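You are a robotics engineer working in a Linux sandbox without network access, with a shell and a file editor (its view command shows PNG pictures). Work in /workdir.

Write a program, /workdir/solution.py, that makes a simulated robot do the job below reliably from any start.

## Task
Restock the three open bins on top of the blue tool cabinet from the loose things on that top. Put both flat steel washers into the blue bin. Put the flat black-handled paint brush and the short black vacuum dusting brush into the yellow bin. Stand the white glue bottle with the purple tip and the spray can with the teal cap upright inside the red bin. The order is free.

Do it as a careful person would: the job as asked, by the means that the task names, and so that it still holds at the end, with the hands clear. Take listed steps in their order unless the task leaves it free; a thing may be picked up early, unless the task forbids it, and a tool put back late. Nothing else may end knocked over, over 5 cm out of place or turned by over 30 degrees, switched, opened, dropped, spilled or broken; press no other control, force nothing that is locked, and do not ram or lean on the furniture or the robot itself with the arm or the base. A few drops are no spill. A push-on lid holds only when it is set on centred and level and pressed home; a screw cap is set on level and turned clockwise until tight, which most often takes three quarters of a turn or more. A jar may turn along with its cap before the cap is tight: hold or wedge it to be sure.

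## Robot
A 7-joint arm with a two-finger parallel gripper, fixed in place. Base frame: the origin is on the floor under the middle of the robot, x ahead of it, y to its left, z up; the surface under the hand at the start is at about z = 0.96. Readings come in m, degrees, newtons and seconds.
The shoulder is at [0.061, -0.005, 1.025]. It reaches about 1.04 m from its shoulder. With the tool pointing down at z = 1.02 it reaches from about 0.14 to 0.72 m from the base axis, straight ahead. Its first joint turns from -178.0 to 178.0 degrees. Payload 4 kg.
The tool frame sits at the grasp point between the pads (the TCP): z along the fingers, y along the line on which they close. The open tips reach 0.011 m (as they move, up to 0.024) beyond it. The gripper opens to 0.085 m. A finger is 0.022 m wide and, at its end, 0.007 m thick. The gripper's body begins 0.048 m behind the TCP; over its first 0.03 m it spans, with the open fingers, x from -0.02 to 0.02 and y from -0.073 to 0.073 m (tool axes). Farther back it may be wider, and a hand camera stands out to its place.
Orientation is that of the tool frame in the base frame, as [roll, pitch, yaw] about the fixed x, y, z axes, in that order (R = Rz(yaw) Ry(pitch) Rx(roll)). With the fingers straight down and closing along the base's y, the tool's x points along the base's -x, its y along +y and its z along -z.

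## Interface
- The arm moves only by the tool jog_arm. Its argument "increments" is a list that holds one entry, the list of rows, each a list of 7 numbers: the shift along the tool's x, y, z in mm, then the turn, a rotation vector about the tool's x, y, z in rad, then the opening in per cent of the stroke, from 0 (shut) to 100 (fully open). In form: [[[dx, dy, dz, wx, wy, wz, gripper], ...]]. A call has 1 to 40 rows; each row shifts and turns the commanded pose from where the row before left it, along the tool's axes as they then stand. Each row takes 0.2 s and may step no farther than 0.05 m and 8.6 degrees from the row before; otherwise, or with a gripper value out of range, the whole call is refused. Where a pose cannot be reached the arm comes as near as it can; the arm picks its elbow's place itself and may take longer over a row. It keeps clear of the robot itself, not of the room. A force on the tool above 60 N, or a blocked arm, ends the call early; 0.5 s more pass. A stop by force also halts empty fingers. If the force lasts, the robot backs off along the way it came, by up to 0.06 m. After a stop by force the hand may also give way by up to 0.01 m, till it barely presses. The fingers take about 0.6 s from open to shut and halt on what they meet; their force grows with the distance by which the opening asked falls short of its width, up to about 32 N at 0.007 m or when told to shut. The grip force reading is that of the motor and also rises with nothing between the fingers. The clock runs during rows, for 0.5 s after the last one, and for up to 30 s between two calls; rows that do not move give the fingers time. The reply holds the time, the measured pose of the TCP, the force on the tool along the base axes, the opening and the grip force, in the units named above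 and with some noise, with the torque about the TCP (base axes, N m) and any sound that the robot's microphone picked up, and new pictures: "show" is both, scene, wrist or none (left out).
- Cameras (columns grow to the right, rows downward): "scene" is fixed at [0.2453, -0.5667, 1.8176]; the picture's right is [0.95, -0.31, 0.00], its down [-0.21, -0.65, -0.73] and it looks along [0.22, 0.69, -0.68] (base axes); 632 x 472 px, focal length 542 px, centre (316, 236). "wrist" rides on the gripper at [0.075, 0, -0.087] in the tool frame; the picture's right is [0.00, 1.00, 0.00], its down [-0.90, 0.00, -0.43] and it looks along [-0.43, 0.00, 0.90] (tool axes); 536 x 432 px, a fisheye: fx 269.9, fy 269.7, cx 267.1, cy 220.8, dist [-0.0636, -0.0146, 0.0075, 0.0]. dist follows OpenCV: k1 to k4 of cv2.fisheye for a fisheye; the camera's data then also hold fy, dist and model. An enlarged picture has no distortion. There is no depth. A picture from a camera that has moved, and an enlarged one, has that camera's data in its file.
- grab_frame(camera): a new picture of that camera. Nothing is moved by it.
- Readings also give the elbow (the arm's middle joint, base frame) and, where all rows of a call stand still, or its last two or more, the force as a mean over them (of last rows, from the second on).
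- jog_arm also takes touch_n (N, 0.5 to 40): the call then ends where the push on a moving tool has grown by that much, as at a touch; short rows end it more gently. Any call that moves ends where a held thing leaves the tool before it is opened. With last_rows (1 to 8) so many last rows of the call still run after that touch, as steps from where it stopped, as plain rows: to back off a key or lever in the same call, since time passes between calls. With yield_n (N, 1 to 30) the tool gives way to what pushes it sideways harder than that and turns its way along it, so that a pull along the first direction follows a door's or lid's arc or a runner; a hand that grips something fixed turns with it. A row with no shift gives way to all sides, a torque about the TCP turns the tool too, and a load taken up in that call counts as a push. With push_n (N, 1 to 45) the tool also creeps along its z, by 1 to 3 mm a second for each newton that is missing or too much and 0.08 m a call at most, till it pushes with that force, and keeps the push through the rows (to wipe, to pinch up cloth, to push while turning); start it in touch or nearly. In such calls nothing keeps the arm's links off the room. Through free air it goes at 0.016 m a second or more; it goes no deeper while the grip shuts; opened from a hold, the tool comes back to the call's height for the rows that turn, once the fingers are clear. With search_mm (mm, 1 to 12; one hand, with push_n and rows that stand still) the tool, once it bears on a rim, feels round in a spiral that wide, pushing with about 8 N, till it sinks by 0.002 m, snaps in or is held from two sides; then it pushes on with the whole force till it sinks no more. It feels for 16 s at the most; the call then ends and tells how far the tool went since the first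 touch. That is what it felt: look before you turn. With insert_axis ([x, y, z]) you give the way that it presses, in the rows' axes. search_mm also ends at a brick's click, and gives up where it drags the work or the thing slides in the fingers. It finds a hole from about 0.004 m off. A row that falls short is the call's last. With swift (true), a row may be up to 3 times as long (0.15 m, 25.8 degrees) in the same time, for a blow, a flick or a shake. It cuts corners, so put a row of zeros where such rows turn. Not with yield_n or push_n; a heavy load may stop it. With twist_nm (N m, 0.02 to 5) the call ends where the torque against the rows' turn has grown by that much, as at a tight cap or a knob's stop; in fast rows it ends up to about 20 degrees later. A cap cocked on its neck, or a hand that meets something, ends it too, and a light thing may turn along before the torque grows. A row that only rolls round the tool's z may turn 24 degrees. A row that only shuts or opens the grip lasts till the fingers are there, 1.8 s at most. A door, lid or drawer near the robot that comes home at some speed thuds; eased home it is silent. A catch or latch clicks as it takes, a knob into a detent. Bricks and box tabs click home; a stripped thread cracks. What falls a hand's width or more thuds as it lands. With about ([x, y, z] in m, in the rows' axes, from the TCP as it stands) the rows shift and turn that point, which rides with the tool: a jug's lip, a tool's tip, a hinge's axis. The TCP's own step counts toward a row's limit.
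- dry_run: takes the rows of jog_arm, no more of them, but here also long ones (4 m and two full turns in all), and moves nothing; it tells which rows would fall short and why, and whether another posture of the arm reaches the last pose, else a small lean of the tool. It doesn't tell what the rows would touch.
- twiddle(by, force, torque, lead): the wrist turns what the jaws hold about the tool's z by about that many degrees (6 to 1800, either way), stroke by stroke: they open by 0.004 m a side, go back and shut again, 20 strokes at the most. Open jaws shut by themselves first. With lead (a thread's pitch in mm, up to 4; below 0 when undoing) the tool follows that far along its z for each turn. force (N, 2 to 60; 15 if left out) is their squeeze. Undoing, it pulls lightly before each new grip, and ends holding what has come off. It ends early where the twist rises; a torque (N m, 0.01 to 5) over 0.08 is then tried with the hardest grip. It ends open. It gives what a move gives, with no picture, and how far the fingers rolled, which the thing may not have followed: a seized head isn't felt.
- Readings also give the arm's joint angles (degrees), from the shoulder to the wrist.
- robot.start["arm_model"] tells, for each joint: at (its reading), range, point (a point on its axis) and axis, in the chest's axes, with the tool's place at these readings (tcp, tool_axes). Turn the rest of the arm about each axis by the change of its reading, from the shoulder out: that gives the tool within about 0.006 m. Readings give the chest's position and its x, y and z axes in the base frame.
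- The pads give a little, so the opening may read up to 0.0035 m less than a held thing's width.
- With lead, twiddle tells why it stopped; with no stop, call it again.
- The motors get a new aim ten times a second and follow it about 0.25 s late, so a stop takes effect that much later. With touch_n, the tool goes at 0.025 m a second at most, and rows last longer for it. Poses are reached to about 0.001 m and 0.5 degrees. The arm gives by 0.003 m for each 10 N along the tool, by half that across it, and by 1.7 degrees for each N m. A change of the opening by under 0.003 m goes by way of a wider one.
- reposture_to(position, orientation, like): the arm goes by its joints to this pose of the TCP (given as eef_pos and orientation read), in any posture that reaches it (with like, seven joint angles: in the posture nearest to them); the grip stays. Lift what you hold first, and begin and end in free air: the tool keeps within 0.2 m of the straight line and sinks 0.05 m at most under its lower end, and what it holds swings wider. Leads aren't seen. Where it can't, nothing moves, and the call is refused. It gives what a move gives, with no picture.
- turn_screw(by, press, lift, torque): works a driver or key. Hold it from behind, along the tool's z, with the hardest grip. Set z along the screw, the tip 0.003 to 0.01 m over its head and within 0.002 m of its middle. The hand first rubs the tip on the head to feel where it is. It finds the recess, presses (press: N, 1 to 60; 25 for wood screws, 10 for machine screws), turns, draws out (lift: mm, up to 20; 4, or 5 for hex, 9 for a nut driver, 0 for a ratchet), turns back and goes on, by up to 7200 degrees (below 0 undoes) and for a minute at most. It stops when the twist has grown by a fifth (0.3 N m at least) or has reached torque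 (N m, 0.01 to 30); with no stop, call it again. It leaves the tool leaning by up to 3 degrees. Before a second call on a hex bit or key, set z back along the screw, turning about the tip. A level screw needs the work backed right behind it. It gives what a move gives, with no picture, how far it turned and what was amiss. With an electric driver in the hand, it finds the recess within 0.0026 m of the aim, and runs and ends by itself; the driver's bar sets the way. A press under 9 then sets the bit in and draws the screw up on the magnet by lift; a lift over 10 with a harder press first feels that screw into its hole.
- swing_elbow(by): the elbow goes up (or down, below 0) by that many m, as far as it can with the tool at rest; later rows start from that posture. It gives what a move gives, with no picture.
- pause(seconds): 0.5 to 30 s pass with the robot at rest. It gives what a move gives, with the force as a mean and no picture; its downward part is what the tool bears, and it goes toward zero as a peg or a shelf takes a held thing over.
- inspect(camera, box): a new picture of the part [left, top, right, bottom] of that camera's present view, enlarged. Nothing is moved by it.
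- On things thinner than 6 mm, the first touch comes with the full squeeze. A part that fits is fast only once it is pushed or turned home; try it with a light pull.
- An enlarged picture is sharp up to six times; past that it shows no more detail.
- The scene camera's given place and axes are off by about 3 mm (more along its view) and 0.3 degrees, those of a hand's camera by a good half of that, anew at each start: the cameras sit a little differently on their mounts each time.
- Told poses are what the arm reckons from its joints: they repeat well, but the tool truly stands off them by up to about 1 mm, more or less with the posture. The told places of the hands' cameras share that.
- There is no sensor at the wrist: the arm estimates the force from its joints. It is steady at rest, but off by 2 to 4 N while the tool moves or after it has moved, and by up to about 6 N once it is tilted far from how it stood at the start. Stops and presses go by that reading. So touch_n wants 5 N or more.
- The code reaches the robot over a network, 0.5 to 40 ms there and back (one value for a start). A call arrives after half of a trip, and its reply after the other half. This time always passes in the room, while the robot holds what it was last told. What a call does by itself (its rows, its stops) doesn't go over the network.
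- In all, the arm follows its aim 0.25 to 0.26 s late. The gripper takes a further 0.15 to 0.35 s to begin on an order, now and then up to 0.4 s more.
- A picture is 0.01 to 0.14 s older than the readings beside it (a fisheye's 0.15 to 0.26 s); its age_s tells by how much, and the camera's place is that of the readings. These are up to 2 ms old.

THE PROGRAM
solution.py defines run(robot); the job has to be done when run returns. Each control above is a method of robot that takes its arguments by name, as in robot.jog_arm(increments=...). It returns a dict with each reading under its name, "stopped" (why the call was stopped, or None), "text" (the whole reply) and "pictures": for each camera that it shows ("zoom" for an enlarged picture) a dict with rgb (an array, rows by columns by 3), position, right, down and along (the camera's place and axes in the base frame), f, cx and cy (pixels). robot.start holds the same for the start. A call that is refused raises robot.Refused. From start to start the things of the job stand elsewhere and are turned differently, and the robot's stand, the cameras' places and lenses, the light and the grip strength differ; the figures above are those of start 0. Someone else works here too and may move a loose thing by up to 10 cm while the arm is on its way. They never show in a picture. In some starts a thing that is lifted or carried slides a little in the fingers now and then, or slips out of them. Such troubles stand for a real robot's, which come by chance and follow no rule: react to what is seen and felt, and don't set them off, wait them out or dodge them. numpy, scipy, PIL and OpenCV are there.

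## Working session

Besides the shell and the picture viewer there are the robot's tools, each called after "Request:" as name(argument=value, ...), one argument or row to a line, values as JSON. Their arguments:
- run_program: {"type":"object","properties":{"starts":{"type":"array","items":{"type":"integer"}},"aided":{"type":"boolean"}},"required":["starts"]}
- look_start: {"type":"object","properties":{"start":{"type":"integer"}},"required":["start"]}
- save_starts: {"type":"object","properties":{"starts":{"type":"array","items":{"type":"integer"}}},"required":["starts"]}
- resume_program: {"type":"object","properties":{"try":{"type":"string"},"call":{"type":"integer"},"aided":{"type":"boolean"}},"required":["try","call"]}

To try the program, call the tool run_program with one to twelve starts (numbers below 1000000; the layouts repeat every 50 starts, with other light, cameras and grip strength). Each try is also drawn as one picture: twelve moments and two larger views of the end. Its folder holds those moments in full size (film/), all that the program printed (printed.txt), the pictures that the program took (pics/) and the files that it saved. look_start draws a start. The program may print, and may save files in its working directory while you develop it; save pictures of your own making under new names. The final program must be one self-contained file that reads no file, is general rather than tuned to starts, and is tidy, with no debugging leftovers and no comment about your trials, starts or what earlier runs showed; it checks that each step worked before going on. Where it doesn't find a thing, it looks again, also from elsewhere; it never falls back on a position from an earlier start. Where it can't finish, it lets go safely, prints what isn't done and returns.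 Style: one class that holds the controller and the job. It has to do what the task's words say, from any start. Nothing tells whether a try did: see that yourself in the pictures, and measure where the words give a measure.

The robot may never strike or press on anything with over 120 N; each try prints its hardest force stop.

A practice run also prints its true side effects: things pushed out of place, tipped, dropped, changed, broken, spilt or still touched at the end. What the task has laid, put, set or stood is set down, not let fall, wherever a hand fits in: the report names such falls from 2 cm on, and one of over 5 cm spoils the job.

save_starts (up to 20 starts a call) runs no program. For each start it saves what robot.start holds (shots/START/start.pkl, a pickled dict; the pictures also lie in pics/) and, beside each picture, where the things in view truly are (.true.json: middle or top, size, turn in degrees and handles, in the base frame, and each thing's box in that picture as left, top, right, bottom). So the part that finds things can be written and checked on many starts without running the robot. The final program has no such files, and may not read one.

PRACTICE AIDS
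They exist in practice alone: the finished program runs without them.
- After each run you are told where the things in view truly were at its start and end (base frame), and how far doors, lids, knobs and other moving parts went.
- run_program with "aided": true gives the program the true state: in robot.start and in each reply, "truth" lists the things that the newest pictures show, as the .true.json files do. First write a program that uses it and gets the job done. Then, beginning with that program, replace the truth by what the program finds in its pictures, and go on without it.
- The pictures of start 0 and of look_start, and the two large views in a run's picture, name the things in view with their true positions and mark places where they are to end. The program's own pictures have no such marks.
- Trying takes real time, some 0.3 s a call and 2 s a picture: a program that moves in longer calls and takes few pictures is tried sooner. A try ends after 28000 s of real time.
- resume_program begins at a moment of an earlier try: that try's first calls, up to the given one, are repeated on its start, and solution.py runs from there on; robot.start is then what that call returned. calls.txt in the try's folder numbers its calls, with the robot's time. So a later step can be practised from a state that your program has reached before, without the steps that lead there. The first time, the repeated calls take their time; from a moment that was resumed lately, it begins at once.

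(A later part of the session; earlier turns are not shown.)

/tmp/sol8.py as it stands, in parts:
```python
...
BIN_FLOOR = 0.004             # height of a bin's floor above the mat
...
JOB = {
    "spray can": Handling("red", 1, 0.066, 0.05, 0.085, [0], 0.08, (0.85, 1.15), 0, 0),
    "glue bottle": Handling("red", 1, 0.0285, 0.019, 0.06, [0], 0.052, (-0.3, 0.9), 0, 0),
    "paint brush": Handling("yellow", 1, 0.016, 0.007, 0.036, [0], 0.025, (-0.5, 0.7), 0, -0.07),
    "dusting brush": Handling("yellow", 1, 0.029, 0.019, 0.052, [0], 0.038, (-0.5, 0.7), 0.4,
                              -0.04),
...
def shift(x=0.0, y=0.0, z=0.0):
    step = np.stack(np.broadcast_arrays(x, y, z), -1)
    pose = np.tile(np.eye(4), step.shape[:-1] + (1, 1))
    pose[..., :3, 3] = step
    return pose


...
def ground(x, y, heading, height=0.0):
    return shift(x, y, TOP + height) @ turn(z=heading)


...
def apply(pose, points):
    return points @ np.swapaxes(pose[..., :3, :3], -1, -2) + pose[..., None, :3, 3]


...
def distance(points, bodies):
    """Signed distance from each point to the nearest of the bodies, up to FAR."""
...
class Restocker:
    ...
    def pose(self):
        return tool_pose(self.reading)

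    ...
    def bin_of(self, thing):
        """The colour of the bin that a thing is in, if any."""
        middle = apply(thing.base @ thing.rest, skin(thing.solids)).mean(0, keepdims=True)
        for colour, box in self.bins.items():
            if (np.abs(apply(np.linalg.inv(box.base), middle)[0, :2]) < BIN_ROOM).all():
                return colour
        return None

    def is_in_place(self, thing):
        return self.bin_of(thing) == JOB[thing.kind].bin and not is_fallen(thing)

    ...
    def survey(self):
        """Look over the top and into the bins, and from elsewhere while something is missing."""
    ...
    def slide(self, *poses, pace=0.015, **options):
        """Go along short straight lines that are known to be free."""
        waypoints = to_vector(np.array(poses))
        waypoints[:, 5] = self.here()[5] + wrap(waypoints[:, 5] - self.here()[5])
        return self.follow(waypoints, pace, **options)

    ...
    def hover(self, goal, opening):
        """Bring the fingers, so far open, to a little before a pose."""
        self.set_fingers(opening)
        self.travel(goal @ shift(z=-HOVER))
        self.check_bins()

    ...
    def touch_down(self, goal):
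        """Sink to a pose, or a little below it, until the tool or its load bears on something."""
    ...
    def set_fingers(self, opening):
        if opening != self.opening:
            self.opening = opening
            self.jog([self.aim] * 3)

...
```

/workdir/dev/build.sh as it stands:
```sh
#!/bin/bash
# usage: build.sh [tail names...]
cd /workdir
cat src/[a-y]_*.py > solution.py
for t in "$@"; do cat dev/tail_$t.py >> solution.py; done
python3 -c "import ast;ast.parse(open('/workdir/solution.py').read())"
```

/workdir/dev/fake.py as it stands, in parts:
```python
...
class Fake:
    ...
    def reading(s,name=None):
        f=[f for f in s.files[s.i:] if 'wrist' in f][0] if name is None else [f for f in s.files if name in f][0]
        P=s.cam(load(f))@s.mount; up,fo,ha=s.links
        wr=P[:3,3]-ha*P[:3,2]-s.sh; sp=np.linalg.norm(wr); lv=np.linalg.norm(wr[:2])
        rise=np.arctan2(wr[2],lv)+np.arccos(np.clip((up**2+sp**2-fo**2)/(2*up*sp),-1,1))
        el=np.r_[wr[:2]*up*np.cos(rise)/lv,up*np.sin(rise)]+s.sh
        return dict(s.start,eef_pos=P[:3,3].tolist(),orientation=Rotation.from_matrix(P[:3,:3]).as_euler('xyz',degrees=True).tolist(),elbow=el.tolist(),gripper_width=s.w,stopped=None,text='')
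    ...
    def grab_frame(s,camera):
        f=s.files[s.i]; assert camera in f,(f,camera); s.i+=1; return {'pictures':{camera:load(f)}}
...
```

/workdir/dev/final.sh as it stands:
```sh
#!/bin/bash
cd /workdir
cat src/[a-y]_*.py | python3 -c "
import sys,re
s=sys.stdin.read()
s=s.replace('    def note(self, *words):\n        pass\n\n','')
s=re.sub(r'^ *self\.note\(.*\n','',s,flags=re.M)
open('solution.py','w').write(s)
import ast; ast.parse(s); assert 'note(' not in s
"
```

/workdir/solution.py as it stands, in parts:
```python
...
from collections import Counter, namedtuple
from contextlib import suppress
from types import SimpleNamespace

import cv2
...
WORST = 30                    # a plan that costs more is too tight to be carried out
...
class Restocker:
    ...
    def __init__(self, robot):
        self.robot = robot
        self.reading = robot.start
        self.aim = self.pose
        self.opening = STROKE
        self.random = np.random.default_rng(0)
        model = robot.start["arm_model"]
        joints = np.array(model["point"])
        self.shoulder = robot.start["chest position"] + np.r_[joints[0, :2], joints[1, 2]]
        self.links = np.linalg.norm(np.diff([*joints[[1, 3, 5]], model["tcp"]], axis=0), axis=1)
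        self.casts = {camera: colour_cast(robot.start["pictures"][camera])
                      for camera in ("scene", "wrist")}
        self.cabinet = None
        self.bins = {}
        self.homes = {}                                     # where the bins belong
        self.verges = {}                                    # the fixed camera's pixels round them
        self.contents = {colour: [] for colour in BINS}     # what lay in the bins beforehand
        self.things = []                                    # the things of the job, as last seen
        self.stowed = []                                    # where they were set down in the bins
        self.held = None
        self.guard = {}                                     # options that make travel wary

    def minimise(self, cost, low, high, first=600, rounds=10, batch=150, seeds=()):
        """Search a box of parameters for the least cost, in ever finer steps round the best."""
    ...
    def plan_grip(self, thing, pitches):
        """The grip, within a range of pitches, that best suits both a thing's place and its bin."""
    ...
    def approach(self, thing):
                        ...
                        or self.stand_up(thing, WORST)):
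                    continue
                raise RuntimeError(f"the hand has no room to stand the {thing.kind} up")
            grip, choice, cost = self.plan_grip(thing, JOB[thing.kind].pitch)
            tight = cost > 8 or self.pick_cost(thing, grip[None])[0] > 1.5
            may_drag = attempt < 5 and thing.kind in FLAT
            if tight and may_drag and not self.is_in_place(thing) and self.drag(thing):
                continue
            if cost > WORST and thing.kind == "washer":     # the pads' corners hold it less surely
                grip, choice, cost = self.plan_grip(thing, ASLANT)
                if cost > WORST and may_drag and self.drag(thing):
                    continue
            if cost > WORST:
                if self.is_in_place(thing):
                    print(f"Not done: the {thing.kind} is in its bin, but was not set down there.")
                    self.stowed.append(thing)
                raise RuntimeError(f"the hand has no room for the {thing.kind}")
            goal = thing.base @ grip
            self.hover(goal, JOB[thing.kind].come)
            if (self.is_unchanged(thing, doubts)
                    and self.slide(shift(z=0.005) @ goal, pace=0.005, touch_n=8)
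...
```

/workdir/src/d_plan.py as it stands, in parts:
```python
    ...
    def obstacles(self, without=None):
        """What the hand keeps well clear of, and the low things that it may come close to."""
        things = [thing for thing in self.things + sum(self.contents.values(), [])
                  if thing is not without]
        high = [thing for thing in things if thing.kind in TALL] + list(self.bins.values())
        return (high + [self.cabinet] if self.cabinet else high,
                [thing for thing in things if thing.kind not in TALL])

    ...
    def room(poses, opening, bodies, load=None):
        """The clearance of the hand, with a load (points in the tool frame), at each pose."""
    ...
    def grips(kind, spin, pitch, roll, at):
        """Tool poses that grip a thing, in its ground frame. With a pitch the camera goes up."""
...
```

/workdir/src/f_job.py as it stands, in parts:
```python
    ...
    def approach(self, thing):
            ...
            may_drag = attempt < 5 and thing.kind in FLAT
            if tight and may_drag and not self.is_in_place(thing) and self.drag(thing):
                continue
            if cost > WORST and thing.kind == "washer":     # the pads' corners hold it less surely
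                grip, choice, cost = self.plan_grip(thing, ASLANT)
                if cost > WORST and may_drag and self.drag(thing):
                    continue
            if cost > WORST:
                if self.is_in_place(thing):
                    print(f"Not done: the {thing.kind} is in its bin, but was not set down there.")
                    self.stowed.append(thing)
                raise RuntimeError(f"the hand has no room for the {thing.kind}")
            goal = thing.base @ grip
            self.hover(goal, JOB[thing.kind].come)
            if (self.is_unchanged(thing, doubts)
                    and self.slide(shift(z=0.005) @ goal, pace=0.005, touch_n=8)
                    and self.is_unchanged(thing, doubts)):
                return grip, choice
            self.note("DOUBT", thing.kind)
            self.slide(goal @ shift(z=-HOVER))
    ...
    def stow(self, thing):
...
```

```bash
cd /workdir && for s in 2085 2092; do echo "== $s"; grep -n -E "drag|plan w|BIN blue|ADD washer|TROUBLE|DOUBT" runs/086_start$s/notes.txt | sed -E 's/(plan washer \[[^,]*,[^,]*),.*\]/\1]/' | cut -c1-130 | tail -n +6; done; tail -3 runs/086_start2085/printed.txt
```

```text
== 2085
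130:    [23] plan washer [-0.31, 0.0] 95.23
131:    [28] drag washer [0.0, 0.303, -0.111, 0.646, 0.003, 0.078, 0.214, 0.0, 0.0] 3.108
152:    [30] plan washer [0.321, 0.0] 0.23
187:    [37] plan washer [1.308, 0.0] 0.26
264:    [45] BIN blue [0.706, -0.032] 6.303
268:    [45] ADD washer [0.69, -0.087, 0.964] 6.303
269:    [45] ADD washer [0.617, -0.057, 0.964] 6.303
331:    [50] BIN blue [0.705, -0.032] 6.653
335:    [50] ADD washer [0.69, -0.087, 0.964] 6.653
336:    [50] ADD washer [0.617, -0.057, 0.964] 6.653
355:    [53] plan washer [1.571, 0.0] 166.96
356:    [54] plan washer [-1.57, 0.531] 17.77
382:    [61] TROUBLE the washer slipped out of the fingers
434:    [68] BIN blue [0.709, -0.033] 6.464
438:    [68] ADD washer [0.692, -0.088, 0.964] 6.464
439:    [68] ADD washer [0.62, -0.058, 0.964] 6.464
458:    [72] plan washer [1.571, 0.0] 184.22
459:    [74] plan washer [-1.563, 0.54] 21.3
484:    [75] TROUBLE the grip on the washer failed
537:    [79] BIN blue [0.711, -0.034] 7.551
541:    [80] ADD washer [0.695, -0.09, 0.964] 7.551
542:    [80] ADD washer [0.622, -0.06, 0.964] 7.551
561:    [83] plan washer [1.571, 0.0] 206.07
562:    [85] plan washer [-1.57, 0.55] 24.26
581:    [86] DOUBT washer
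592:    [89] plan washer [1.571, 0.0] 231.89
593:    [91] plan washer [-1.571, 0.563] 38.71
594:    [97] drag washer [0.0, -1.05, 0.462, -0.219, 0.005, 0.023, -0.967, 0.0, 0.329] 8.817
615:    [100] plan washer [-1.242, 0.0] 170.25
616:    [102] plan washer [-1.233, 0.385] 1.49
641:    [103] TROUBLE the grip on the washer failed
693:    [106] BIN blue [0.717, -0.025] 10.371
697:    [106] ADD washer [0.706, -0.082, 0.964] 10.371
698:    [106] ADD washer [0.629, -0.056, 0.964] 10.371
717:    [110] plan washer [1.571, 0.0] 255.46
718:    [111] plan washer [-1.564, 0.552] 27.8
737:    [112] DOUBT washer
748:    [115] plan washer [1.571, 0.0] 291.65
749:    [117] plan washer [-1.571, 0.568] 44.26
750:    [122] drag washer [0.0, -0.936, 0.481, -0.16, 0.002, 0.021, -1.027, 0.0, 0.389] 10.089
771:    [125] plan washer [-1.345, 0.0] 195.18
772:    [127] plan washer [-1.234, 0.396] 1.36
797:    [128] TROUBLE the grip on the washer failed
849:    [132] BIN blue [0.726, -0.015] 14.352
853:    [132] ADD washer [0.718, -0.074, 0.964] 14.352
854:    [132] ADD washer [0.641, -0.051, 0.964] 14.352
873:    [136] plan washer [1.571, 0.0] 351.48
874:    [138] plan washer [-1.568, 0.562] 38.5
875:    [144] drag washer [0.0, -0.871, 0.477, -0.161, 0.004, 0.022, -0.895, 0.0, 0.396] 9.299
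896:    [147] plan washer [-1.794, 0.0] 272.9
897:    [151] plan washer [-1.19, 0.401] 1.44
916:    [151] DOUBT washer
927:    [154] plan washer [1.571, 0.0] 326.0
928:    [156] plan washer [-1.407, 0.501] 16.09
953:    [157] TROUBLE the grip on the washer failed
1005:    [161] BIN blue [0.738, -0.009] 19.807
1009:    [162] ADD washer [0.73, -0.071, 0.964] 19.807
1010:    [162] ADD washer [0.655, -0.053, 0.964] 19.807
1029:    [165] plan washer [1.571, 0.0] 452.38
1030:    [167] plan washer [-1.57, 0.568] 44.26
1031:    [173] drag washer [0.0, -0.772, 0.484, -0.164, 0.005, 0.027, -0.697, 0.0, 0.396] 18.019
1052:    [176] plan washer [-1.347, 0.0] 385.56
1053:    [178] plan washer [-1.113, 0.398] 1.03
1072:    [179] DOUBT washer
1083:    [182] plan washer [-1.571, 0.0] 482.1
1084:    [184] plan washer [-1.406, 0.517] 23.05
1103:    [184] DOUBT washer
1114:    [187] plan washer [-1.571, 0.0] 599.37
1115:    [189] plan washer [-1.54, 0.572] 62.93
1116:    [194] drag washer [0.0, -0.875, 0.373, -0.173, -0.006, 0.024, -0.429, 0.0, 0.509] 6.083
1137:    [197] plan washer [-1.348, 0.0] 418.12
1138:    [199] plan washer [-1.043, 0.393] 0.86
1163:    [200] TROUBLE the grip on the washer failed
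1215:    [203] BIN blue [0.747, 0.005] 26.705
1219:    [203] ADD washer [0.745, -0.046, 0.964] 26.705
1220:    [203] ADD washer [0.67, -0.047, 0.964] 26.705
1239:    [206] plan washer [-1.533, 0.0] 481.42
1240:    [208] plan washer [-1.321, 0.463] 3.55
1287:    [214] BIN blue [0.751, 0.008] 26.886
1291:    [214] ADD washer [0.731, -0.03, 0.964] 26.886
1300:    [217] plan washer [0.125, 0.0] 229.1
1301:    [218] plan washer [-1.452, 0.285] 144.98
1302:    [223] drag washer [0.0, 0.468, 0.116, 0.169, 0.043, 0.022, -0.284, 0.0, 0.277] 6.848
1331:    [226] plan washer [-1.776, 0.0] 507.34
1332:    [228] plan washer [-0.906, 0.395] 1.01
1357:    [229] TROUBLE the grip on the washer failed
1409:    [233] BIN blue [0.757, 0.005] 26.33
1413:    [233] ADD washer [0.678, -0.047, 0.964] 26.33
1432:    [236] plan washer [0.934, 0.0] 242.01
1433:    [238] plan washer [-0.516, 0.199] 147.15
1434:    [243] drag washer [0.0, 0.457, 0.165, 0.166, 0.06, 0.03, -0.376, 0.0, 0.334] 14.204
1463:    [246] plan washer [-1.596, 0.0] 778.45
1464:    [248] plan washer [-0.711, 0.417] 1.09
1489:    [248] TROUBLE the grip on the washer failed
1541:    [252] BIN blue [0.758, 0.004] 26.574
1545:    [252] ADD washer [0.77, -0.011, 0.964] 26.574
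1564:    [254] plan washer [-1.516, 0.0] 734.66
1565:    [256] plan washer [-0.603, 0.399] 1.99
1590:    [257] TROUBLE the grip on the washer failed
1643:    [260] BIN blue [0.758, 0.009] 26.621
1647:    [260] ADD washer [0.767, -0.009, 0.964] 26.621
1666:    [263] plan washer [-1.536, 0.0] 703.28
1667:    [265] plan washer [-0.646, 0.395] 1.24
1692:    [266] TROUBLE the grip on the washer failed
1744:    [269] BIN blue [0.759, 0.008] 26.678
1748:    [269] ADD washer [0.747, -0.007, 0.964] 26.678
1768:    [271] plan washer [0.744, 0.0] 477.86
1769:    [273] plan washer [-0.839, 0.34] 7.76
1816:    [278] BIN blue [0.758, 0.009] 26.648
1820:    [278] ADD washer [0.752, 0.027, 0.964] 26.648
1833:    [278] BIN blue [0.707, -0.032] 6.286
1835:    [278] TROUBLE the blue bin had to be drawn back to its place
1881:    [281] BIN blue [0.706, -0.032] 6.47
== 2092
129:    [21] plan washer [1.699, 0.0] 0.58
196:    [28] ADD washer [0.503, -0.094, 0.96] -0.191
213:    [29] BIN blue [0.755, -0.02] -0.006
217:    [30] ADD washer [0.796, -0.07, 0.964] -0.006
260:    [33] ADD washer [0.503, -0.094, 0.96] -0.191
277:    [34] BIN blue [0.756, -0.019] -0.304
281:    [34] ADD washer [0.796, -0.07, 0.964] -0.304
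300:    [37] plan washer [0.738, 0.0] 1.37
327:    [42] TROUBLE the washer slipped out of the fingers
362:    [44] ADD washer [0.571, -0.035, 0.96] -0.191
379:    [45] BIN blue [0.755, -0.02] -0.211
383:    [45] ADD washer [0.796, -0.071, 0.964] -0.211
402:    [47] plan washer [-2.478, 0.0] 0.23
449:    [53] BIN blue [0.755, -0.02] -0.042
453:    [53] ADD washer [0.72, -0.052, 0.964] -0.042
462:    [56] plan washer [-1.571, 0.0] 1236.99
463:    [58] plan washer [-0.862, 0.65] 108.77
464:    [63] drag washer [0.0, -1.303, 0.336, -0.249, -0.032, 0.024, -0.712, 0.0, 0.476] 3.74
485:    [66] plan washer [-1.347, 0.0] 786.01
486:    [68] plan washer [-0.773, 0.528] 2.07
493:    [68] TROUBLE the blue bin has been moved
544:    [72] BIN blue [0.735, -0.005] -0.929
548:    [72] ADD washer [0.772, -0.053, 0.964] -0.929
567:    [75] plan washer [1.571, 0.0] 806.72
568:    [78] plan washer [-0.957, 0.61] 54.7
569:    [84] drag washer [0.0, -1.258, 0.327, -0.144, -0.017, 0.017, -0.778, 0.0, 0.508] 3.144
590:    [87] plan washer [-1.796, 0.0] 582.32
591:    [89] plan washer [-0.777, 0.488] 1.51
616:    [90] TROUBLE the grip on the washer failed
667:    [94] BIN blue [0.724, 0.002] 0.39
671:    [94] ADD washer [0.759, -0.041, 0.964] 0.39
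690:    [97] plan washer [-1.571, 0.0] 619.04
691:    [99] plan washer [-0.959, 0.554] 13.52
717:    [104] TROUBLE the washer slipped out of the fingers
768:    [109] BIN blue [0.724, 0.001] 0.576
772:    [109] ADD washer [0.759, -0.042, 0.964] 0.576
791:    [113] plan washer [-1.572, 0.0] 616.88
792:    [115] plan washer [-0.967, 0.563] 16.16
817:    [116] TROUBLE the grip on the washer failed
868:    [120] BIN blue [0.72, 0.001] -0.487
872:    [120] ADD washer [0.758, -0.042, 0.964] -0.487
891:    [124] plan washer [-1.306, 0.0] 644.43
892:    [126] plan washer [-0.95, 0.559] 10.68
917:    [127] TROUBLE the grip on the washer failed
968:    [131] BIN blue [0.719, -0.001] -0.684
972:    [131] ADD washer [0.759, -0.045, 0.964] -0.684
991:    [134] plan washer [-1.843, 0.0] 665.29
992:    [136] plan washer [-0.95, 0.563] 13.68
1017:    [137] TROUBLE the grip on the washer failed
1068:    [140] BIN blue [0.721, -0.002] -0.678
1072:    [140] ADD washer [0.758, -0.048, 0.964] -0.678
1091:    [143] plan washer [-1.571, 0.0] 642.88
1092:    [146] plan washer [-0.989, 0.573] 29.57
1117:    [147] TROUBLE the grip on the washer failed
1168:    [151] BIN blue [0.722, -0.002] -1.616
1172:    [151] ADD washer [0.758, -0.048, 0.964] -1.616
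1191:    [154] plan washer [-1.571, 0.0] 638.8
1192:    [156] plan washer [-0.97, 0.576] 28.32
1217:    [157] TROUBLE the grip on the washer failed
1268:    [160] BIN blue [0.724, -0.002] -1.997
1272:    [160] ADD washer [0.759, -0.05, 0.964] -1.997
1291:    [163] plan washer [1.571, 0.0] 642.28
1292:    [165] plan washer [-0.984, 0.59] 45.26
1293:    [170] drag washer [0.0, -1.245, 0.313, -0.072, -0.015, 0.017, -0.84, 0.0, 0.464] 2.611
1314:    [172] plan washer [-1.57, 0.0] 594.65
1315:    [173] plan washer [-0.931, 0.564] 12.32
1340:    [174] TROUBLE the grip on the washer failed
1391:    [178] BIN blue [0.725, -0.002] -2.052
1395:    [178] ADD washer [0.756, -0.047, 0.964] -2.052
1414:    [181] plan washer [-1.59, 0.0] 589.63
1415:    [183] plan washer [-0.958, 0.568] 18.07
1440:    [183] TROUBLE the grip on the washer failed
1488:    [186] BIN blue [0.725, -0.003] -2.668
1492:    [186] ADD washer [0.756, -0.048, 0.964] -2.668
Looking again: the grip on the washer failed.
Looking again: the grip on the washer failed.
Looking again: the blue bin had to be drawn back to its place.
```

```bash
cd /workdir && cat > /tmp/gf.py <<'E'
import re,glob,sys
for f in sorted(glob.glob('/workdir/runs/08[56]_*/notes.txt')):
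    L=open(f).read().split('\n'); print('==',f)
    plan=None
    for i,l in enumerate(L):
        m=re.search(r'plan washer \[([^,]*), ([^,]*),.*\] (\S+)',l)
        if m: plan=m.groups()
        if "'touch_n': 6" in l and plan and float(plan[1])>0:
            ws=[re.search(r'F (\[.*?\]) w (\S+) (\S+)',x) for x in L[i:i+6] if x.startswith('#') and 'jog' in x]
            if abs(float(ws[0].group(2))-0.038)<0.002 and "'touch_n': 6" not in L[i+1]:
                z=re.search(r't \S+ (\[.*?\])',L[i+1]).group(1)
                tr=[x for x in L[i:i+24] if 'TROUBLE' in x]
                print(plan,z,ws[1].group(1),[(w.group(2),w.group(3)) for w in ws[2:4]],ws[3].group(1),tr[0][-22:] if tr else 'OK')
E
python3 /tmp/gf.py
```

```text
== /workdir/runs/085_start2102/notes.txt
('0.901', '0.383', '0.6') [0.6878, 0.1065, 0.9888] [0.3, 1.3, 3.8] [('0.0255', '0.9'), ('0.0232', '5.8')] [-0.6, 1.3, 6.1] ped out of the fingers
('0.766', '0.339', '0.66') [0.7178, 0.097, 0.9887] [0.8, -0.2, 5.2] [('0.026', '0.3'), ('0.0232', '8.4')] [-0.6, -0.6, 6.7] OK
== /workdir/runs/086_start2085/notes.txt
('-1.57', '0.531', '17.77') [0.6894, -0.0828, 0.9886] [-2.1, 0.7, 5.1] [('0.0248', '1.8'), ('0.0232', '3.8')] [-0.5, 0.3, 9.4] ped out of the fingers
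('-1.563', '0.54', '21.3') [0.6922, -0.0848, 0.9886] [-2.1, -1.4, 6.3] [('0.0232', '0.6'), ('0.0224', '1.2')] [-0.7, -2.6, -0.3] p on the washer failed
('-1.233', '0.385', '1.49') [0.6996, -0.0729, 0.989] [-1.2, -1.9, 3.7] [('0.0267', '2.0'), ('0.02', '1.6')] [0.9, -0.2, 3.4] p on the washer failed
('-1.234', '0.396', '1.36') [0.7092, -0.0638, 0.9885] [0.6, -1.2, 5.2] [('0.0252', '2.1'), ('0.0211', '1.8')] [-2.0, -1.1, 6.8] p on the washer failed
('-1.407', '0.501', '16.09') [0.7242, -0.0627, 0.9888] [0.0, -2.3, 2.2] [('0.026', '0.8'), ('0.022', '0.7')] [-2.9, 0.4, 3.1] p on the washer failed
('-1.043', '0.393', '0.86') [0.7404, -0.0435, 0.9887] [0.9, -2.1, 2.7] [('0.0256', '1.3'), ('0.0224', '3.3')] [-2.2, -1.4, 4.7] p on the washer failed
('-1.321', '0.463', '3.55') [0.7449, -0.0435, 0.9889] [-3.1, -1.9, 3.1] [('0.0256', '1.8'), ('0.0237', '5.3')] [-2.2, -1.1, 6.5] OK
('-0.906', '0.395', '1.01') [0.7508, -0.025, 0.9889] [-0.8, -1.6, 3.7] [('0.0256', '0.7'), ('0.0211', '0.6')] [0.5, -1.0, 4.5] p on the washer failed
('-0.711', '0.417', '1.09') [0.7731, -0.0114, 0.9889] [-0.3, -3.0, 3.5] [('0.0252', '0.7'), ('0.0211', '1.7')] [-2.8, -3.0, 4.8] p on the washer failed
('-0.603', '0.399', '1.99') [0.7706, -0.0111, 0.989] [-0.1, 0.0, 3.0] [('0.026', '1.4'), ('0.0216', '0.1')] [0.4, -1.8, 1.5] p on the washer failed
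('-0.646', '0.395', '1.24') [0.7674, -0.0097, 0.9887] [-0.7, -3.6, 4.2] [('0.0265', '1.3'), ('0.0211', '1.4')] [-0.6, -3.1, 7.4] p on the washer failed
('-0.839', '0.34', '7.76') [0.748, -0.0083, 0.9887] [0.5, -0.3, 3.1] [('0.026', '1.3'), ('0.0237', '5.7')] [-0.9, -0.3, 2.0] OK
== /workdir/runs/086_start2092/notes.txt
('-0.777', '0.488', '1.51') [0.7549, -0.034, 0.9892] [-1.1, 0.3, 4.8] [('0.0251', '0.8'), ('0.0211', '1.0')] [-1.7, 0.5, 6.5] p on the washer failed
('-0.959', '0.554', '13.52') [0.7569, -0.0362, 0.9893] [-0.5, -0.3, 3.7] [('0.0248', '1.2'), ('0.0229', '5.2')] [-1.4, -0.6, 5.7] ped out of the fingers
('-0.967', '0.563', '16.16') [0.7562, -0.0373, 0.9894] [0.2, 0.0, 3.0] [('0.0248', '1.3'), ('0.0217', '4.6')] [-1.2, 0.4, 5.7] p on the washer failed
('-0.95', '0.559', '10.68') [0.7564, -0.0384, 0.9891] [0.2, -0.5, 3.6] [('0.0251', '1.0'), ('0.0223', '1.7')] [-1.0, 0.1, 5.3] p on the washer failed
('-0.95', '0.563', '13.68') [0.7561, -0.0406, 0.9891] [-1.1, -0.4, 2.5] [('0.0248', '1.1'), ('0.022', '1.9')] [-1.4, 0.4, 4.6] p on the washer failed
('-0.989', '0.573', '29.57') [0.756, -0.0433, 0.9892] [-0.5, 0.1, 4.1] [('0.0257', '0.7'), ('0.0217', '1.7')] [-1.1, 0.3, 6.5] p on the washer failed
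('-0.97', '0.576', '28.32') [0.7563, -0.0433, 0.9892] [-0.9, -0.3, 3.5] [('0.0251', '1.0'), ('0.0211', '1.1')] [-2.2, -1.3, 5.7] p on the washer failed
('-0.931', '0.564', '12.32') [0.7539, -0.0409, 0.9891] [-0.4, 0.0, 2.9] [('0.0251', '0.7'), ('0.022', '4.1')] [-2.2, -0.3, 5.0] p on the washer failed
('-0.958', '0.568', '18.07') [0.7544, -0.0428, 0.9891] [-1.9, 0.1, 4.1] [('0.0248', '0.9'), ('0.0223', '2.7')] [-2.7, 0.4, 6.1] p on the washer failed
== /workdir/runs/086_start2098/notes.txt
('2.099', '0.408', '2.07') [0.7186, -0.0437, 0.9889] [-1.3, 1.7, 5.5] [('0.0256', '1.7'), ('0.0209', '0.7')] [-2.1, 0.4, 6.4] p on the washer failed
('2.164', '0.384', '0.69') [0.7209, -0.0327, 0.9888] [-1.1, 0.1, 2.3] [('0.0252', '0.0'), ('0.0212', '0.0')] [0.4, 0.1, 2.4] p on the washer failed
('1.84', '0.522', '27.4') [0.7241, -0.0375, 0.9888] [-0.1, 0.6, 2.0] [('0.0256', '0.2'), ('0.022', '3.9')] [-0.6, 0.9, 3.9] p on the washer failed
('1.813', '0.523', '29.16') [0.7233, -0.0383, 0.9889] [0.6, 1.1, 2.3] [('0.0256', '0.4'), ('0.022', '3.7')] [-1.8, 1.4, 3.8] p on the washer failed
('2.063', '0.415', '1.51') [0.7211, -0.0275, 0.9889] [-0.2, 1.2, 0.5] [('0.0252', '0.0'), ('0.0209', '0.0')] [-1.6, -0.2, 2.5] p on the washer failed
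('1.809', '0.519', '28.83') [0.7231, -0.031, 0.9887] [-2.4, 1.6, 4.9] [('0.0252', '2.1'), ('0.0223', '3.2')] [-3.8, 0.7, 5.9] p on the washer failed
('1.98', '0.446', '2.65') [0.721, -0.0232, 0.9889] [-1.4, 1.0, 5.8] [('0.0248', '0.0'), ('0.0212', '1.0')] [-2.2, 1.6, 7.4] p on the washer failed
('1.822', '0.503', '19.06') [0.7219, -0.0277, 0.9889] [-2.1, 1.1, 5.3] [('0.0252', '2.3'), ('0.0229', '5.5')] [-3.1, 1.1, 7.7] ped out of the fingers
('1.786', '0.508', '20.57') [0.7205, -0.0296, 0.9889] [-2.6, 2.2, 6.6] [('0.0259', '2.0'), ('0.0229', '4.8')] [-4.5, 2.3, 7.3] ped out of the fingers
('1.749', '0.513', '26.76') [0.7199, -0.0314, 0.9889] [-2.1, 2.3, 5.8] [('0.0256', '1.8'), ('0.0223', '5.3')] [-3.8, 0.8, 7.9] p on the washer failed
('1.871', '0.472', '6.97') [0.7197, -0.0286, 0.9891] [-2.4, 0.7, 5.1] [('0.0252', '1.5'), ('0.022', '4.1')] [-3.6, 0.2, 7.1] p on the washer failed
('1.703', '0.519', '25.71') [0.7186, -0.0325, 0.9888] [-3.1, 1.4, 4.5] [('0.0252', '1.0'), ('0.0223', '3.8')] [-3.9, 1.8, 6.1] p on the washer failed
== /workdir/runs/086_start2099/notes.txt
('1.327', '0.496', '14.52') [0.6985, 0.0736, 0.9884] [-2.7, -0.3, 5.9] [('0.026', '2.0'), ('0.0216', '2.0')] [-6.0, -0.2, 8.4] p on the washer failed
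== /workdir/runs/086_start2101/notes.txt
('-0.973', '0.564', '17.51') [0.7509, -0.0107, 0.9894] [0.7, 1.3, 5.3] [('0.0264', '1.4'), ('0.0232', '3.7')] [0.8, 2.8, 6.7] OK
('0.415', '0.173', '15.0') [0.6877, 0.0341, 0.9885] [-0.5, 2.7, 3.8] [('0.026', '0.5'), ('0.0239', '5.2')] [-2.1, 1.1, 5.8] OK
== /workdir/runs/086_start2102/notes.txt
('-1.336', '0.404', '1.71') [0.6588, 0.0398, 0.9889] [-0.4, 0.7, 2.1] [('0.0252', '0.2'), ('0.0232', '7.2')] [-2.4, 0.8, 3.8] ped out of the fingers
('-1.315', '0.462', '3.57') [0.6675, 0.0408, 0.9888] [0.2, 1.6, 3.4] [('0.0252', '0.5'), ('0.0232', '6.9')] [-1.0, 0.9, 4.2] OK
```

```bash
cd /workdir && rm -rf dev/src_v8drag && cp -r src dev/src_v8drag && cp dev/src_v7/*.py src/ && python3 - <<'E'
p='src/f_job.py'; s=open(p).read()
s=s.replace("""                if self.is_in_place(thing):
                    self.stowed.append(thing)
""","""                if self.is_in_place(thing):
                    print(f"Not done: the {thing.kind} is in its bin, but was not set down there.")
                    self.stowed.append(thing)
""")
open(p,'w').write(s)
E
cat > dev/tail_corner.py <<'E'


class Dev(Logged):
    def W(s):
        s.robot.grab_frame(camera='wrist')
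        ws=[t.get('centre',t.get('top')) for t in s.robot.truth if t['name']=='washer']
        return np.array(min(ws,key=lambda c:np.linalg.norm(np.array(c[:2])-s.pose[:2,3])))
    def run(s):
        s.survey()
        hi=s.obstacles()[0]
        for _ in range(3):
            th=max([t for t in s.things if t.kind=='washer'],key=lambda t:distance(t.base[None,:3,3]+(0,0,0.05),hi)[0])
            try: s.stow(th); break
            except RuntimeError as e: print(e); s.survey()
        th=[t for t in s.things if t.kind=='washer' and s.bin_of(t)][0]
        g=lambda c,p,off: ground(c[0]+off,c[1],0,BIN_FLOOR)
        yaw=0.8*np.sign((th.base-s.bins['blue'].base)[1,3])
        s.hover(ground(*th.base[:2,3],yaw,BIN_FLOOR)@s.grips('washer',0,0.4,0,0),0.038)
        c=s.W(); print('true',c,'seen',th.base[:3,3].round(4))
        for pitch in (0.38,0.52):
            for off in (0,3,-1,2,-2,1,4,-3):
                base=ground(c[0],c[1],yaw,BIN_FLOOR)
                goal=base@shift(off/1000)@s.grips('washer',0,pitch,0,0)
                s.slide(shift(z=0.005)@goal,pace=0.005,touch_n=8)
                s.touch_down(shift(z=-0.001)@goal); s.slide(shift(z=-0.0008)@s.aim); low=s.aim
                for o in JOB['washer'].squeeze: s.set_fingers(o)
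                a=(s.reading['gripper_width'],s.reading['finger_force'])
                s.slide(shift(z=0.015)@low,shift(z=0.004)@low,shift(z=0.015)@low,pace=0.006)
                b=(s.reading['gripper_width'],s.reading['finger_force'])
                s.slide(shift(z=0.001)@low,pace=0.005); s.set_fingers(0.038); s.slide(shift(z=0.01)@low)
                d=s.W(); print(pitch,off,a,b,'HELD' if b[0]>0.0224 and b[1]>1.5 else '-',(1000*apply(np.linalg.inv(base),d[None])[0,:2]).round(1),'room',round(float(s.room(goal[None],0.038,s.obstacles()[0])[0]),3)); c=d
E
dev/build.sh log corner
```

```text
(no output)
```

Request:
run_program(
  starts=[2092,2085,2101,2089],
  aided=true,
)

```text
start 2092: the program ran to its end; ended at 342 s after 227 calls; force stops 0; side effects: none; picture: runs/087_start2092/film.png
truly, at the start (base frame, m): washer middle [0.469, -0.013, 0.961], turned 12.0 degrees; parts bin middle [0.757, -0.02, 1.022], turned -90.0 degrees; washer middle [0.502, 0.058, 0.961], turned 41.0 degrees; black-handled paint brush middle [0.631, 0.1, 0.966], turned -90.0 degrees; parts bin middle [0.757, 0.2, 1.022], turned -90.0 degrees; black dusting brush attachment middle [0.558, 0.202, 0.979], turned -87.0 degrees; glue bottle middle [0.501, -0.176, 1.047], turned -166.0 degrees; parts bin top [0.757, -0.24, 0.964], turned -90.0 degrees; contact cleaner can middle [0.57, -0.288, 1.041], turned -154.0 degrees; lid middle [0.57, -0.288, 1.113], turned -154.0 degrees
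truly, at the end (base frame, m): washer middle [0.469, -0.013, 0.961], turned 12.0 degrees; parts bin middle [0.773, -0.034, 1.022], turned -90.0 degrees; washer middle [0.778, -0.011, 0.965], turned 166.0 degrees; black-handled paint brush middle [0.631, 0.1, 0.966], turned -90.0 degrees; parts bin middle [0.757, 0.2, 1.022], turned -90.0 degrees; black dusting brush attachment middle [0.558, 0.202, 0.979], turned -87.0 degrees; glue bottle middle [0.501, -0.176, 1.047], turned -166.0 degrees; parts bin top [0.757, -0.24, 0.964], turned -90.0 degrees; contact cleaner can middle [0.57, -0.288, 1.041], turned -154.0 degrees; parts bin middle [0.757, -0.24, 1.022], turned -90.0 degrees; top tool cabinet drawer middle [0.558, -0.02, 0.841], slid to 0.0 (shut 0.0, open 0.375); lid middle [0.57, -0.288, 1.113], turned -154.0 degrees; second tool cabinet drawer middle [0.558, -0.02, 0.694], slid to 0.0 (shut 0.0, open 0.375)
truly, parts that move: top tool cabinet drawer slides from 0 (shut) to 375 (open) mm: 0 at the start, 0 to 0 on the way, 0 at the end; second tool cabinet drawer slides from 0 (shut) to 375 (open) mm: 0 at the start, 0 to 0 on the way, 0 at the end; third tool cabinet drawer slides from 0 (shut) to 375 (open) mm: 0 at the start, 0 to 0 on the way, 0 at the end
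true [ 0.782 -0.012  0.965] seen [ 0.7804 -0.0117  0.964 ]
0.38 0 (0.0236, 6.8) (0.0236, 6.5) HELD [-0.7 -0.7] room 0.001
0.38 3 (0.0211, 2.1) (0.0211, 1.5) - [-2.1  0.7] room 0.002
0.38 -1 (0.0239, 9.5) (0.0239, 8.3) HELD [ 0.7 -0.7] room -0.001
0.38 2 (0.0223, 1.2) (0.0223, 1.1) - [-2.1  0.7] room 0.001
0.38 -2 (0.0236, 7.0) (0.0121, 0.0) - [0.7 2.1] room -0.003
0.38 1 (0.0239, 7.4) (0.0239, 7.4) HELD [0.  1.4] room 0.001
0.38 4 (0.0223, 3.4) (0.0223, 3.1) - [0.7 0.7] room 0.004
0.38 -3 (0.0232, 2.8) (0.0217, 0.0) - [-1.5 -4.2] room 0.0
0.52 0 (0.0236, 6.5) (0.0232, 5.5) HELD [0.7 0.7] room -0.012
0.52 3 (0.022, 3.7) (0.0245, 0.0) - [-3.5  0.8] room -0.009
0.52 -1 (0.0236, 7.3) (0.0208, 0.1) - [0.7 0.7] room -0.01
0.52 2 (0.0239, 8.8) (0.0239, 8.4) HELD [0.  1.4] room -0.011
0.52 -2 (0.0223, 2.9) (0.0217, 0.1) - [ 1.4 -0. ] room -0.011
0.52 1 (0.0239, 9.7) (0.0239, 9.8) HELD [ 0.7 -0.7] room -0.01
0.52 4 (0.0229, 3.5) (0.0229, 3.3) HELD [0. 0.] room -0.008
0.52 -3 (0.0217, 3.5) (0.0248, 0.1) - [2.1 0.7] room -0.011

start 2085: the program ran to its end; ended at 346 s after 226 calls; force stops 0; side effects: parts bin was pushed out of place; picture: runs/087_start2085/film.png
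truly, at the start (base frame, m): washer middle [0.51, 0.144, 0.961], turned -45.0 degrees; parts bin middle [0.704, -0.033, 1.022], turned -84.0 degrees; washer middle [0.477, 0.034, 0.961], turned 168.0 degrees; black-handled paint brush middle [0.631, 0.1, 0.966], turned -90.0 degrees; parts bin middle [0.757, 0.2, 1.022], turned -90.0 degrees; black dusting brush attachment middle [0.558, 0.202, 0.979], turned -87.0 degrees; glue bottle middle [0.518, -0.058, 1.047], turned 0.0 degrees; parts bin top [0.757, -0.24, 0.964], turned -90.0 degrees; contact cleaner can middle [0.574, -0.3, 1.041], turned -79.0 degrees
truly, at the end (base frame, m): washer middle [0.72, -0.011, 0.965], turned 13.0 degrees; parts bin middle [0.731, 0.017, 1.022], turned -88.0 degrees; washer middle [0.477, 0.034, 0.961], turned 168.0 degrees; black-handled paint brush middle [0.632, 0.107, 0.966], turned -88.0 degrees; parts bin middle [0.758, 0.202, 1.022], turned -91.0 degrees; black dusting brush attachment middle [0.558, 0.202, 0.979], turned -87.0 degrees; glue bottle middle [0.518, -0.058, 1.047], turned 0.0 degrees; parts bin top [0.757, -0.24, 0.964], turned -90.0 degrees; contact cleaner can middle [0.574, -0.3, 1.041], turned -79.0 degrees; top tool cabinet drawer middle [0.558, -0.02, 0.841], slid to 0.0 (shut 0.0, open 0.375); parts bin middle [0.757, -0.24, 1.022], turned -90.0 degrees; second tool cabinet drawer middle [0.558, -0.02, 0.694], slid to 0.0 (shut 0.0, open 0.375); lid middle [0.574, -0.3, 1.113], turned -79.0 degrees
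truly, parts that move: top tool cabinet drawer slides from 0 (shut) to 375 (open) mm: 0 at the start, 0 to 0 on the way, 0 at the end; second tool cabinet drawer slides from 0 (shut) to 375 (open) mm: 0 at the start, 0 to 0 on the way, 0 at the end
true [ 0.743 -0.041  0.965] seen [ 0.7458 -0.0397  0.964 ]
0.38 0 (0.0232, 3.7) (0.0232, 3.8) HELD [ 1.4 -1.4] room 0.001
0.38 3 (0.0216, 2.5) (0.0211, 0.6) - [-2.1 -0.7] room 0.005
0.38 -1 (0.0239, 6.3) (0.0239, 6.3) HELD [ 0.7 -0.7] room 0.001
0.38 2 (0.022, 0.8) (0.022, 0.0) - [-2.8 -1.5] room 0.004
0.38 -2 (0.0239, 6.2) (0.0183, 0.1) - [ 0.  -2.8] room -0.0
0.38 1 (0.0237, 5.0) (0.0252, 0.0) - [-2.8 -0. ] room 0.004
0.38 4 (0.022, 3.2) (0.022, 0.0) - [-1.4 -0. ] room 0.004
0.38 -3 (0.0239, 7.3) (0.0239, 6.6) HELD [-1.4  1.4] room -0.003
0.52 0 (0.0211, 2.0) (0.0211, 0.0) - [-10.7   4.8] room -0.01
0.52 3 (0.0211, 2.6) (0.0216, 0.1) - [-6.4  2. ] room -0.011
0.52 -1 (0.02, 0.2) (0.022, 0.1) - [-8.5 -0.1] room -0.013
0.52 2 (0.0216, 0.1) (0.0216, 0.0) - [-5.   0.6] room -0.014
0.52 -2 (0.0237, 5.9) (0.0237, 5.4) HELD [-2.8  1.4] room -0.018
0.52 1 (0.0237, 6.2) (0.0237, 5.7) HELD [0.7 2.1] room -0.019
0.52 4 (0.0216, 1.5) (0.0216, 1.2) - [-0.7 -0.7] room -0.017
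0.52 -3 (0.0328, 4.1) (0.022, 0.6) - [4.2 0.1] room -0.015

start 2101: the program ran to its end; ended at 326 s after 226 calls; force stops 0; side effects: none; picture: runs/087_start2101/film.png
truly, at the start (base frame, m): washer middle [0.566, 0.051, 0.961], turned 118.0 degrees; parts bin middle [0.757, 0.03, 1.022], turned -90.0 degrees; washer middle [0.485, 0.165, 0.961], turned -14.0 degrees; black-handled paint brush middle [0.631, 0.15, 0.966], turned -90.0 degrees; parts bin middle [0.757, 0.25, 1.022], turned -90.0 degrees; black dusting brush attachment middle [0.558, 0.252, 0.979], turned -87.0 degrees; glue bottle middle [0.478, -0.154, 1.047], turned -37.0 degrees; parts bin top [0.757, -0.19, 0.964], turned -90.0 degrees; contact cleaner can middle [0.543, -0.252, 1.041], turned -59.0 degrees
truly, at the end (base frame, m): washer middle [0.794, 0.04, 0.965], turned 46.0 degrees; parts bin middle [0.774, 0.02, 1.022], turned -90.0 degrees; washer middle [0.485, 0.165, 0.961], turned -14.0 degrees; black-handled paint brush middle [0.631, 0.15, 0.966], turned -90.0 degrees; parts bin middle [0.757, 0.25, 1.022], turned -90.0 degrees; black dusting brush attachment middle [0.558, 0.252, 0.979], turned -87.0 degrees; glue bottle middle [0.478, -0.154, 1.047], turned -37.0 degrees; parts bin top [0.757, -0.19, 0.964], turned -90.0 degrees; contact cleaner can middle [0.543, -0.252, 1.041], turned -59.0 degrees; parts bin middle [0.757, -0.19, 1.022], turned -90.0 degrees; top tool cabinet drawer middle [0.558, 0.03, 0.841], slid to 0.0 (shut 0.0, open 0.375); second tool cabinet drawer middle [0.558, 0.03, 0.694], slid to 0.0 (shut 0.0, open 0.375); lid middle [0.543, -0.252, 1.113], turned -59.0 degrees
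truly, parts that move: top tool cabinet drawer slides from 0 (shut) to 375 (open) mm: 0 at the start, 0 to 0 on the way, 0 at the end; second tool cabinet drawer slides from 0 (shut) to 375 (open) mm: 0 at the start, 0 to 0 on the way, 0 at the end; third tool cabinet drawer slides from 0 (shut) to 375 (open) mm: 0 at the start, 0 to 0 on the way, 0 at the end
true [0.784 0.05  0.965] seen [0.7844 0.0486 0.964 ]
0.38 0 (0.0236, 3.0) (0.0217, 0.1) - [0.  2.8] room 0.014
0.38 3 (0.0217, 1.2) (0.0217, 1.2) - [-2.1 -0.7] room 0.01
0.38 -1 (0.0239, 4.3) (0.0217, 0.0) - [ 0.7 -2.1] room 0.014
0.38 2 (0.0236, 4.4) (0.0236, 3.7) HELD [ 0.7 -0.7] room 0.014
0.38 -2 (0.0232, 3.5) (0.0217, 0.1) - [0.  1.4] room 0.012
0.38 1 (0.0236, 3.5) (0.0236, 3.2) HELD [ 0.7 -0.7] room 0.014
0.38 4 (0.0224, 1.5) (0.0213, 0.1) - [-2.8 -1.4] room 0.011
0.38 -3 (0.0232, 3.5) (0.0207, 0.0) - [ 1.4 -1.4] room 0.01
0.52 0 (0.0236, 4.8) (0.0232, 4.6) HELD [ 1.4 -1.4] room 0.001
0.52 3 (0.022, 2.1) (0.0217, 0.9) - [-2.2 -2.1] room 0.003
0.52 -1 (0.0239, 4.8) (0.0239, 5.1) HELD [-0.  -1.4] room -0.003
0.52 2 (0.0236, 4.0) (0.0232, 3.3) HELD [-0.  -1.4] room -0.001
0.52 -2 (0.0236, 3.7) (0.0217, 0.0) - [ 0.7 -2.1] room -0.005
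0.52 1 (0.0236, 4.1) (0.0232, 4.1) HELD [ 0.7 -2.1] room -0.004
0.52 4 (0.0224, 3.0) (0.0224, 2.4) - [-0.  0.] room -0.003
0.52 -3 (0.0228, 2.9) (0.0207, 0.0) - [ 0.7 -0.7] room -0.008

start 2089: the program ran to its end; ended at 371 s after 244 calls; force stops 0; side effects: none; picture: runs/087_start2089/film.png
truly, at the start (base frame, m): washer middle [0.443, 0.033, 0.961], turned 174.0 degrees; parts bin middle [0.707, 0.03, 1.022], turned -90.0 degrees; washer middle [0.521, -0.099, 0.961], turned 168.0 degrees; black-handled paint brush middle [0.581, 0.15, 0.966], turned -90.0 degrees; parts bin middle [0.707, 0.25, 1.022], turned -90.0 degrees; black dusting brush attachment middle [0.508, 0.252, 0.979], turned -87.0 degrees; glue bottle middle [0.431, -0.14, 1.047], turned 152.0 degrees; parts bin top [0.707, -0.19, 0.964], turned -90.0 degrees; contact cleaner can middle [0.432, -0.266, 1.041], turned 122.0 degrees
truly, at the end (base frame, m): washer middle [0.443, 0.033, 0.961], turned 174.0 degrees; parts bin middle [0.718, 0.005, 1.022], turned -84.0 degrees; washer middle [0.746, -0.026, 0.965], turned -1.0 degrees; black-handled paint brush middle [0.581, 0.15, 0.966], turned -90.0 degrees; parts bin middle [0.707, 0.25, 1.022], turned -90.0 degrees; black dusting brush attachment middle [0.508, 0.252, 0.979], turned -87.0 degrees; glue bottle middle [0.431, -0.14, 1.047], turned 152.0 degrees; parts bin top [0.707, -0.19, 0.964], turned -90.0 degrees; contact cleaner can middle [0.432, -0.266, 1.041], turned 122.0 degrees; parts bin middle [0.707, -0.19, 1.022], turned -90.0 degrees; top tool cabinet drawer middle [0.508, 0.03, 0.841], slid to 0.0 (shut 0.0, open 0.375); second tool cabinet drawer middle [0.508, 0.03, 0.694],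 slid to 0.0 (shut 0.0, open 0.375); lid middle [0.432, -0.266, 1.113], turned 122.0 degrees
truly, parts that move: top tool cabinet drawer slides from 0 (shut) to 375 (open) mm: 0 at the start, 0 to 0 on the way, 0 at the end; second tool cabinet drawer slides from 0 (shut) to 375 (open) mm: 0 at the start, 0 to 0 on the way, 0 at the end
true [ 0.735 -0.003  0.965] seen [ 0.7325 -0.0023  0.964 ]
0.38 0 (0.0231, 6.5) (0.0231, 6.9) HELD [ 0.7 -2.1] room 0.002
0.38 3 (0.0231, 6.4) (0.0231, 7.3) HELD [ 4.3 -1.4] room -0.002
0.38 -1 (0.0231, 7.7) (0.0231, 7.9) HELD [ 2.9 -2.8] room -0.003
0.38 2 (0.0231, 7.1) (0.0231, 7.5) HELD [ 6.4 -2. ] room -0.009
0.38 -2 (0.0231, 3.6) (0.0211, 0.1) - [ 3.5 -0.7] room -0.008
0.38 1 (0.0235, 6.9) (0.0211, 0.0) - [ 4.3 -1.4] room -0.008
0.38 4 (0.0235, 9.3) (0.0218, 0.0) - [5.6 2.9] room -0.009
0.38 -3 (0.0231, 7.2) (0.0231, 7.4) HELD [-0.7 -0.7] room -0.008
0.52 0 (0.0231, 6.5) (0.0231, 6.6) HELD [-0.7 -0.7] room -0.009
0.52 3 (0.0211, 1.9) (0.0207, 0.2) - [-3.5 -0.8] room -0.009
0.52 -1 (0.0231, 6.6) (0.0231, 6.6) HELD [-0.  0.] room -0.009
0.52 2 (0.0231, 7.2) (0.0231, 7.2) HELD [-0.  0.] room -0.008
0.52 -2 (0.0231, 6.5) (0.0231, 6.7) HELD [-0.  0.] room -0.009
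0.52 1 (0.0231, 6.5) (0.0231, 7.1) HELD [0.7 0.7] room -0.009
0.52 4 (0.0231, 7.1) (0.0231, 6.8) HELD [0. 0.] room -0.009
0.52 -3 (0.0231, 7.5) (0.0231, 7.0) HELD [0.7 0.7] room -0.009
```

```bash
cd /workdir && python3 - <<'E'
import glob
def sub(a,b):
    n=0
    for p in glob.glob('src/*.py'):
        s=open(p).read()
        if a in s: n+=s.count(a); open(p,'w').write(s.replace(a,b))
    assert n==1,(a,n)
sub("from contextlib import suppress\n","from contextlib import suppress\nfrom itertools import cycle\n")
sub("""# options that make travel wary
""","""# options that make travel wary
        self.trims = cycle((0, -0.003, 0.0025))             # spread over the camera's tolerance
""")
sub("""            if cost > WORST and thing.kind == "washer":     # the pads' corners hold it less surely
                grip, choice, cost = self.plan_grip(thing, (0, 0.65))
""","""            if cost > WORST and thing.kind == "washer":
                # Aslant, the pads' corners must meet it at its very middle, so the aim is varied.
                grip, choice, cost = self.plan_grip(thing, (0, 0.65))
                grip = shift(*next(self.trims) * grip[:2, 0]) @ grip
""")
E
sed -i 's/spots=\[.*\]$/spots=[(rng.uniform(0.02,0.05),rng.uniform(-0.03,0.03)),(rng.uniform(-0.05,-0.03),rng.uniform(-0.015,0.015))]/' dev/tail_nearwall.py; grep spots= dev/tail_nearwall.py; dev/final.sh; diff dev/final_v7.py solution.py; dev/build.sh log nearwall
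```

```text
        spots=[(rng.uniform(0.02,0.05),rng.uniform(-0.03,0.03)),(rng.uniform(-0.05,-0.03),rng.uniform(-0.015,0.015))]
7a8
> from itertools import cycle
468a470
>         self.trims = cycle((0, -0.003, 0.0025))             # spread over the camera's tolerance
1324c1326,1327
<             if cost > WORST and thing.kind == "washer":     # the pads' corners hold it less surely
---
>             if cost > WORST and thing.kind == "washer":
>                 # Aslant, the pads' corners must meet it at its very middle, so the aim is varied.
1325a1329
>                 grip = shift(*next(self.trims) * grip[:2, 0]) @ grip
1327a1332
>                     print(f"Not done: the {thing.kind} is in its bin, but was not set down there.")
```

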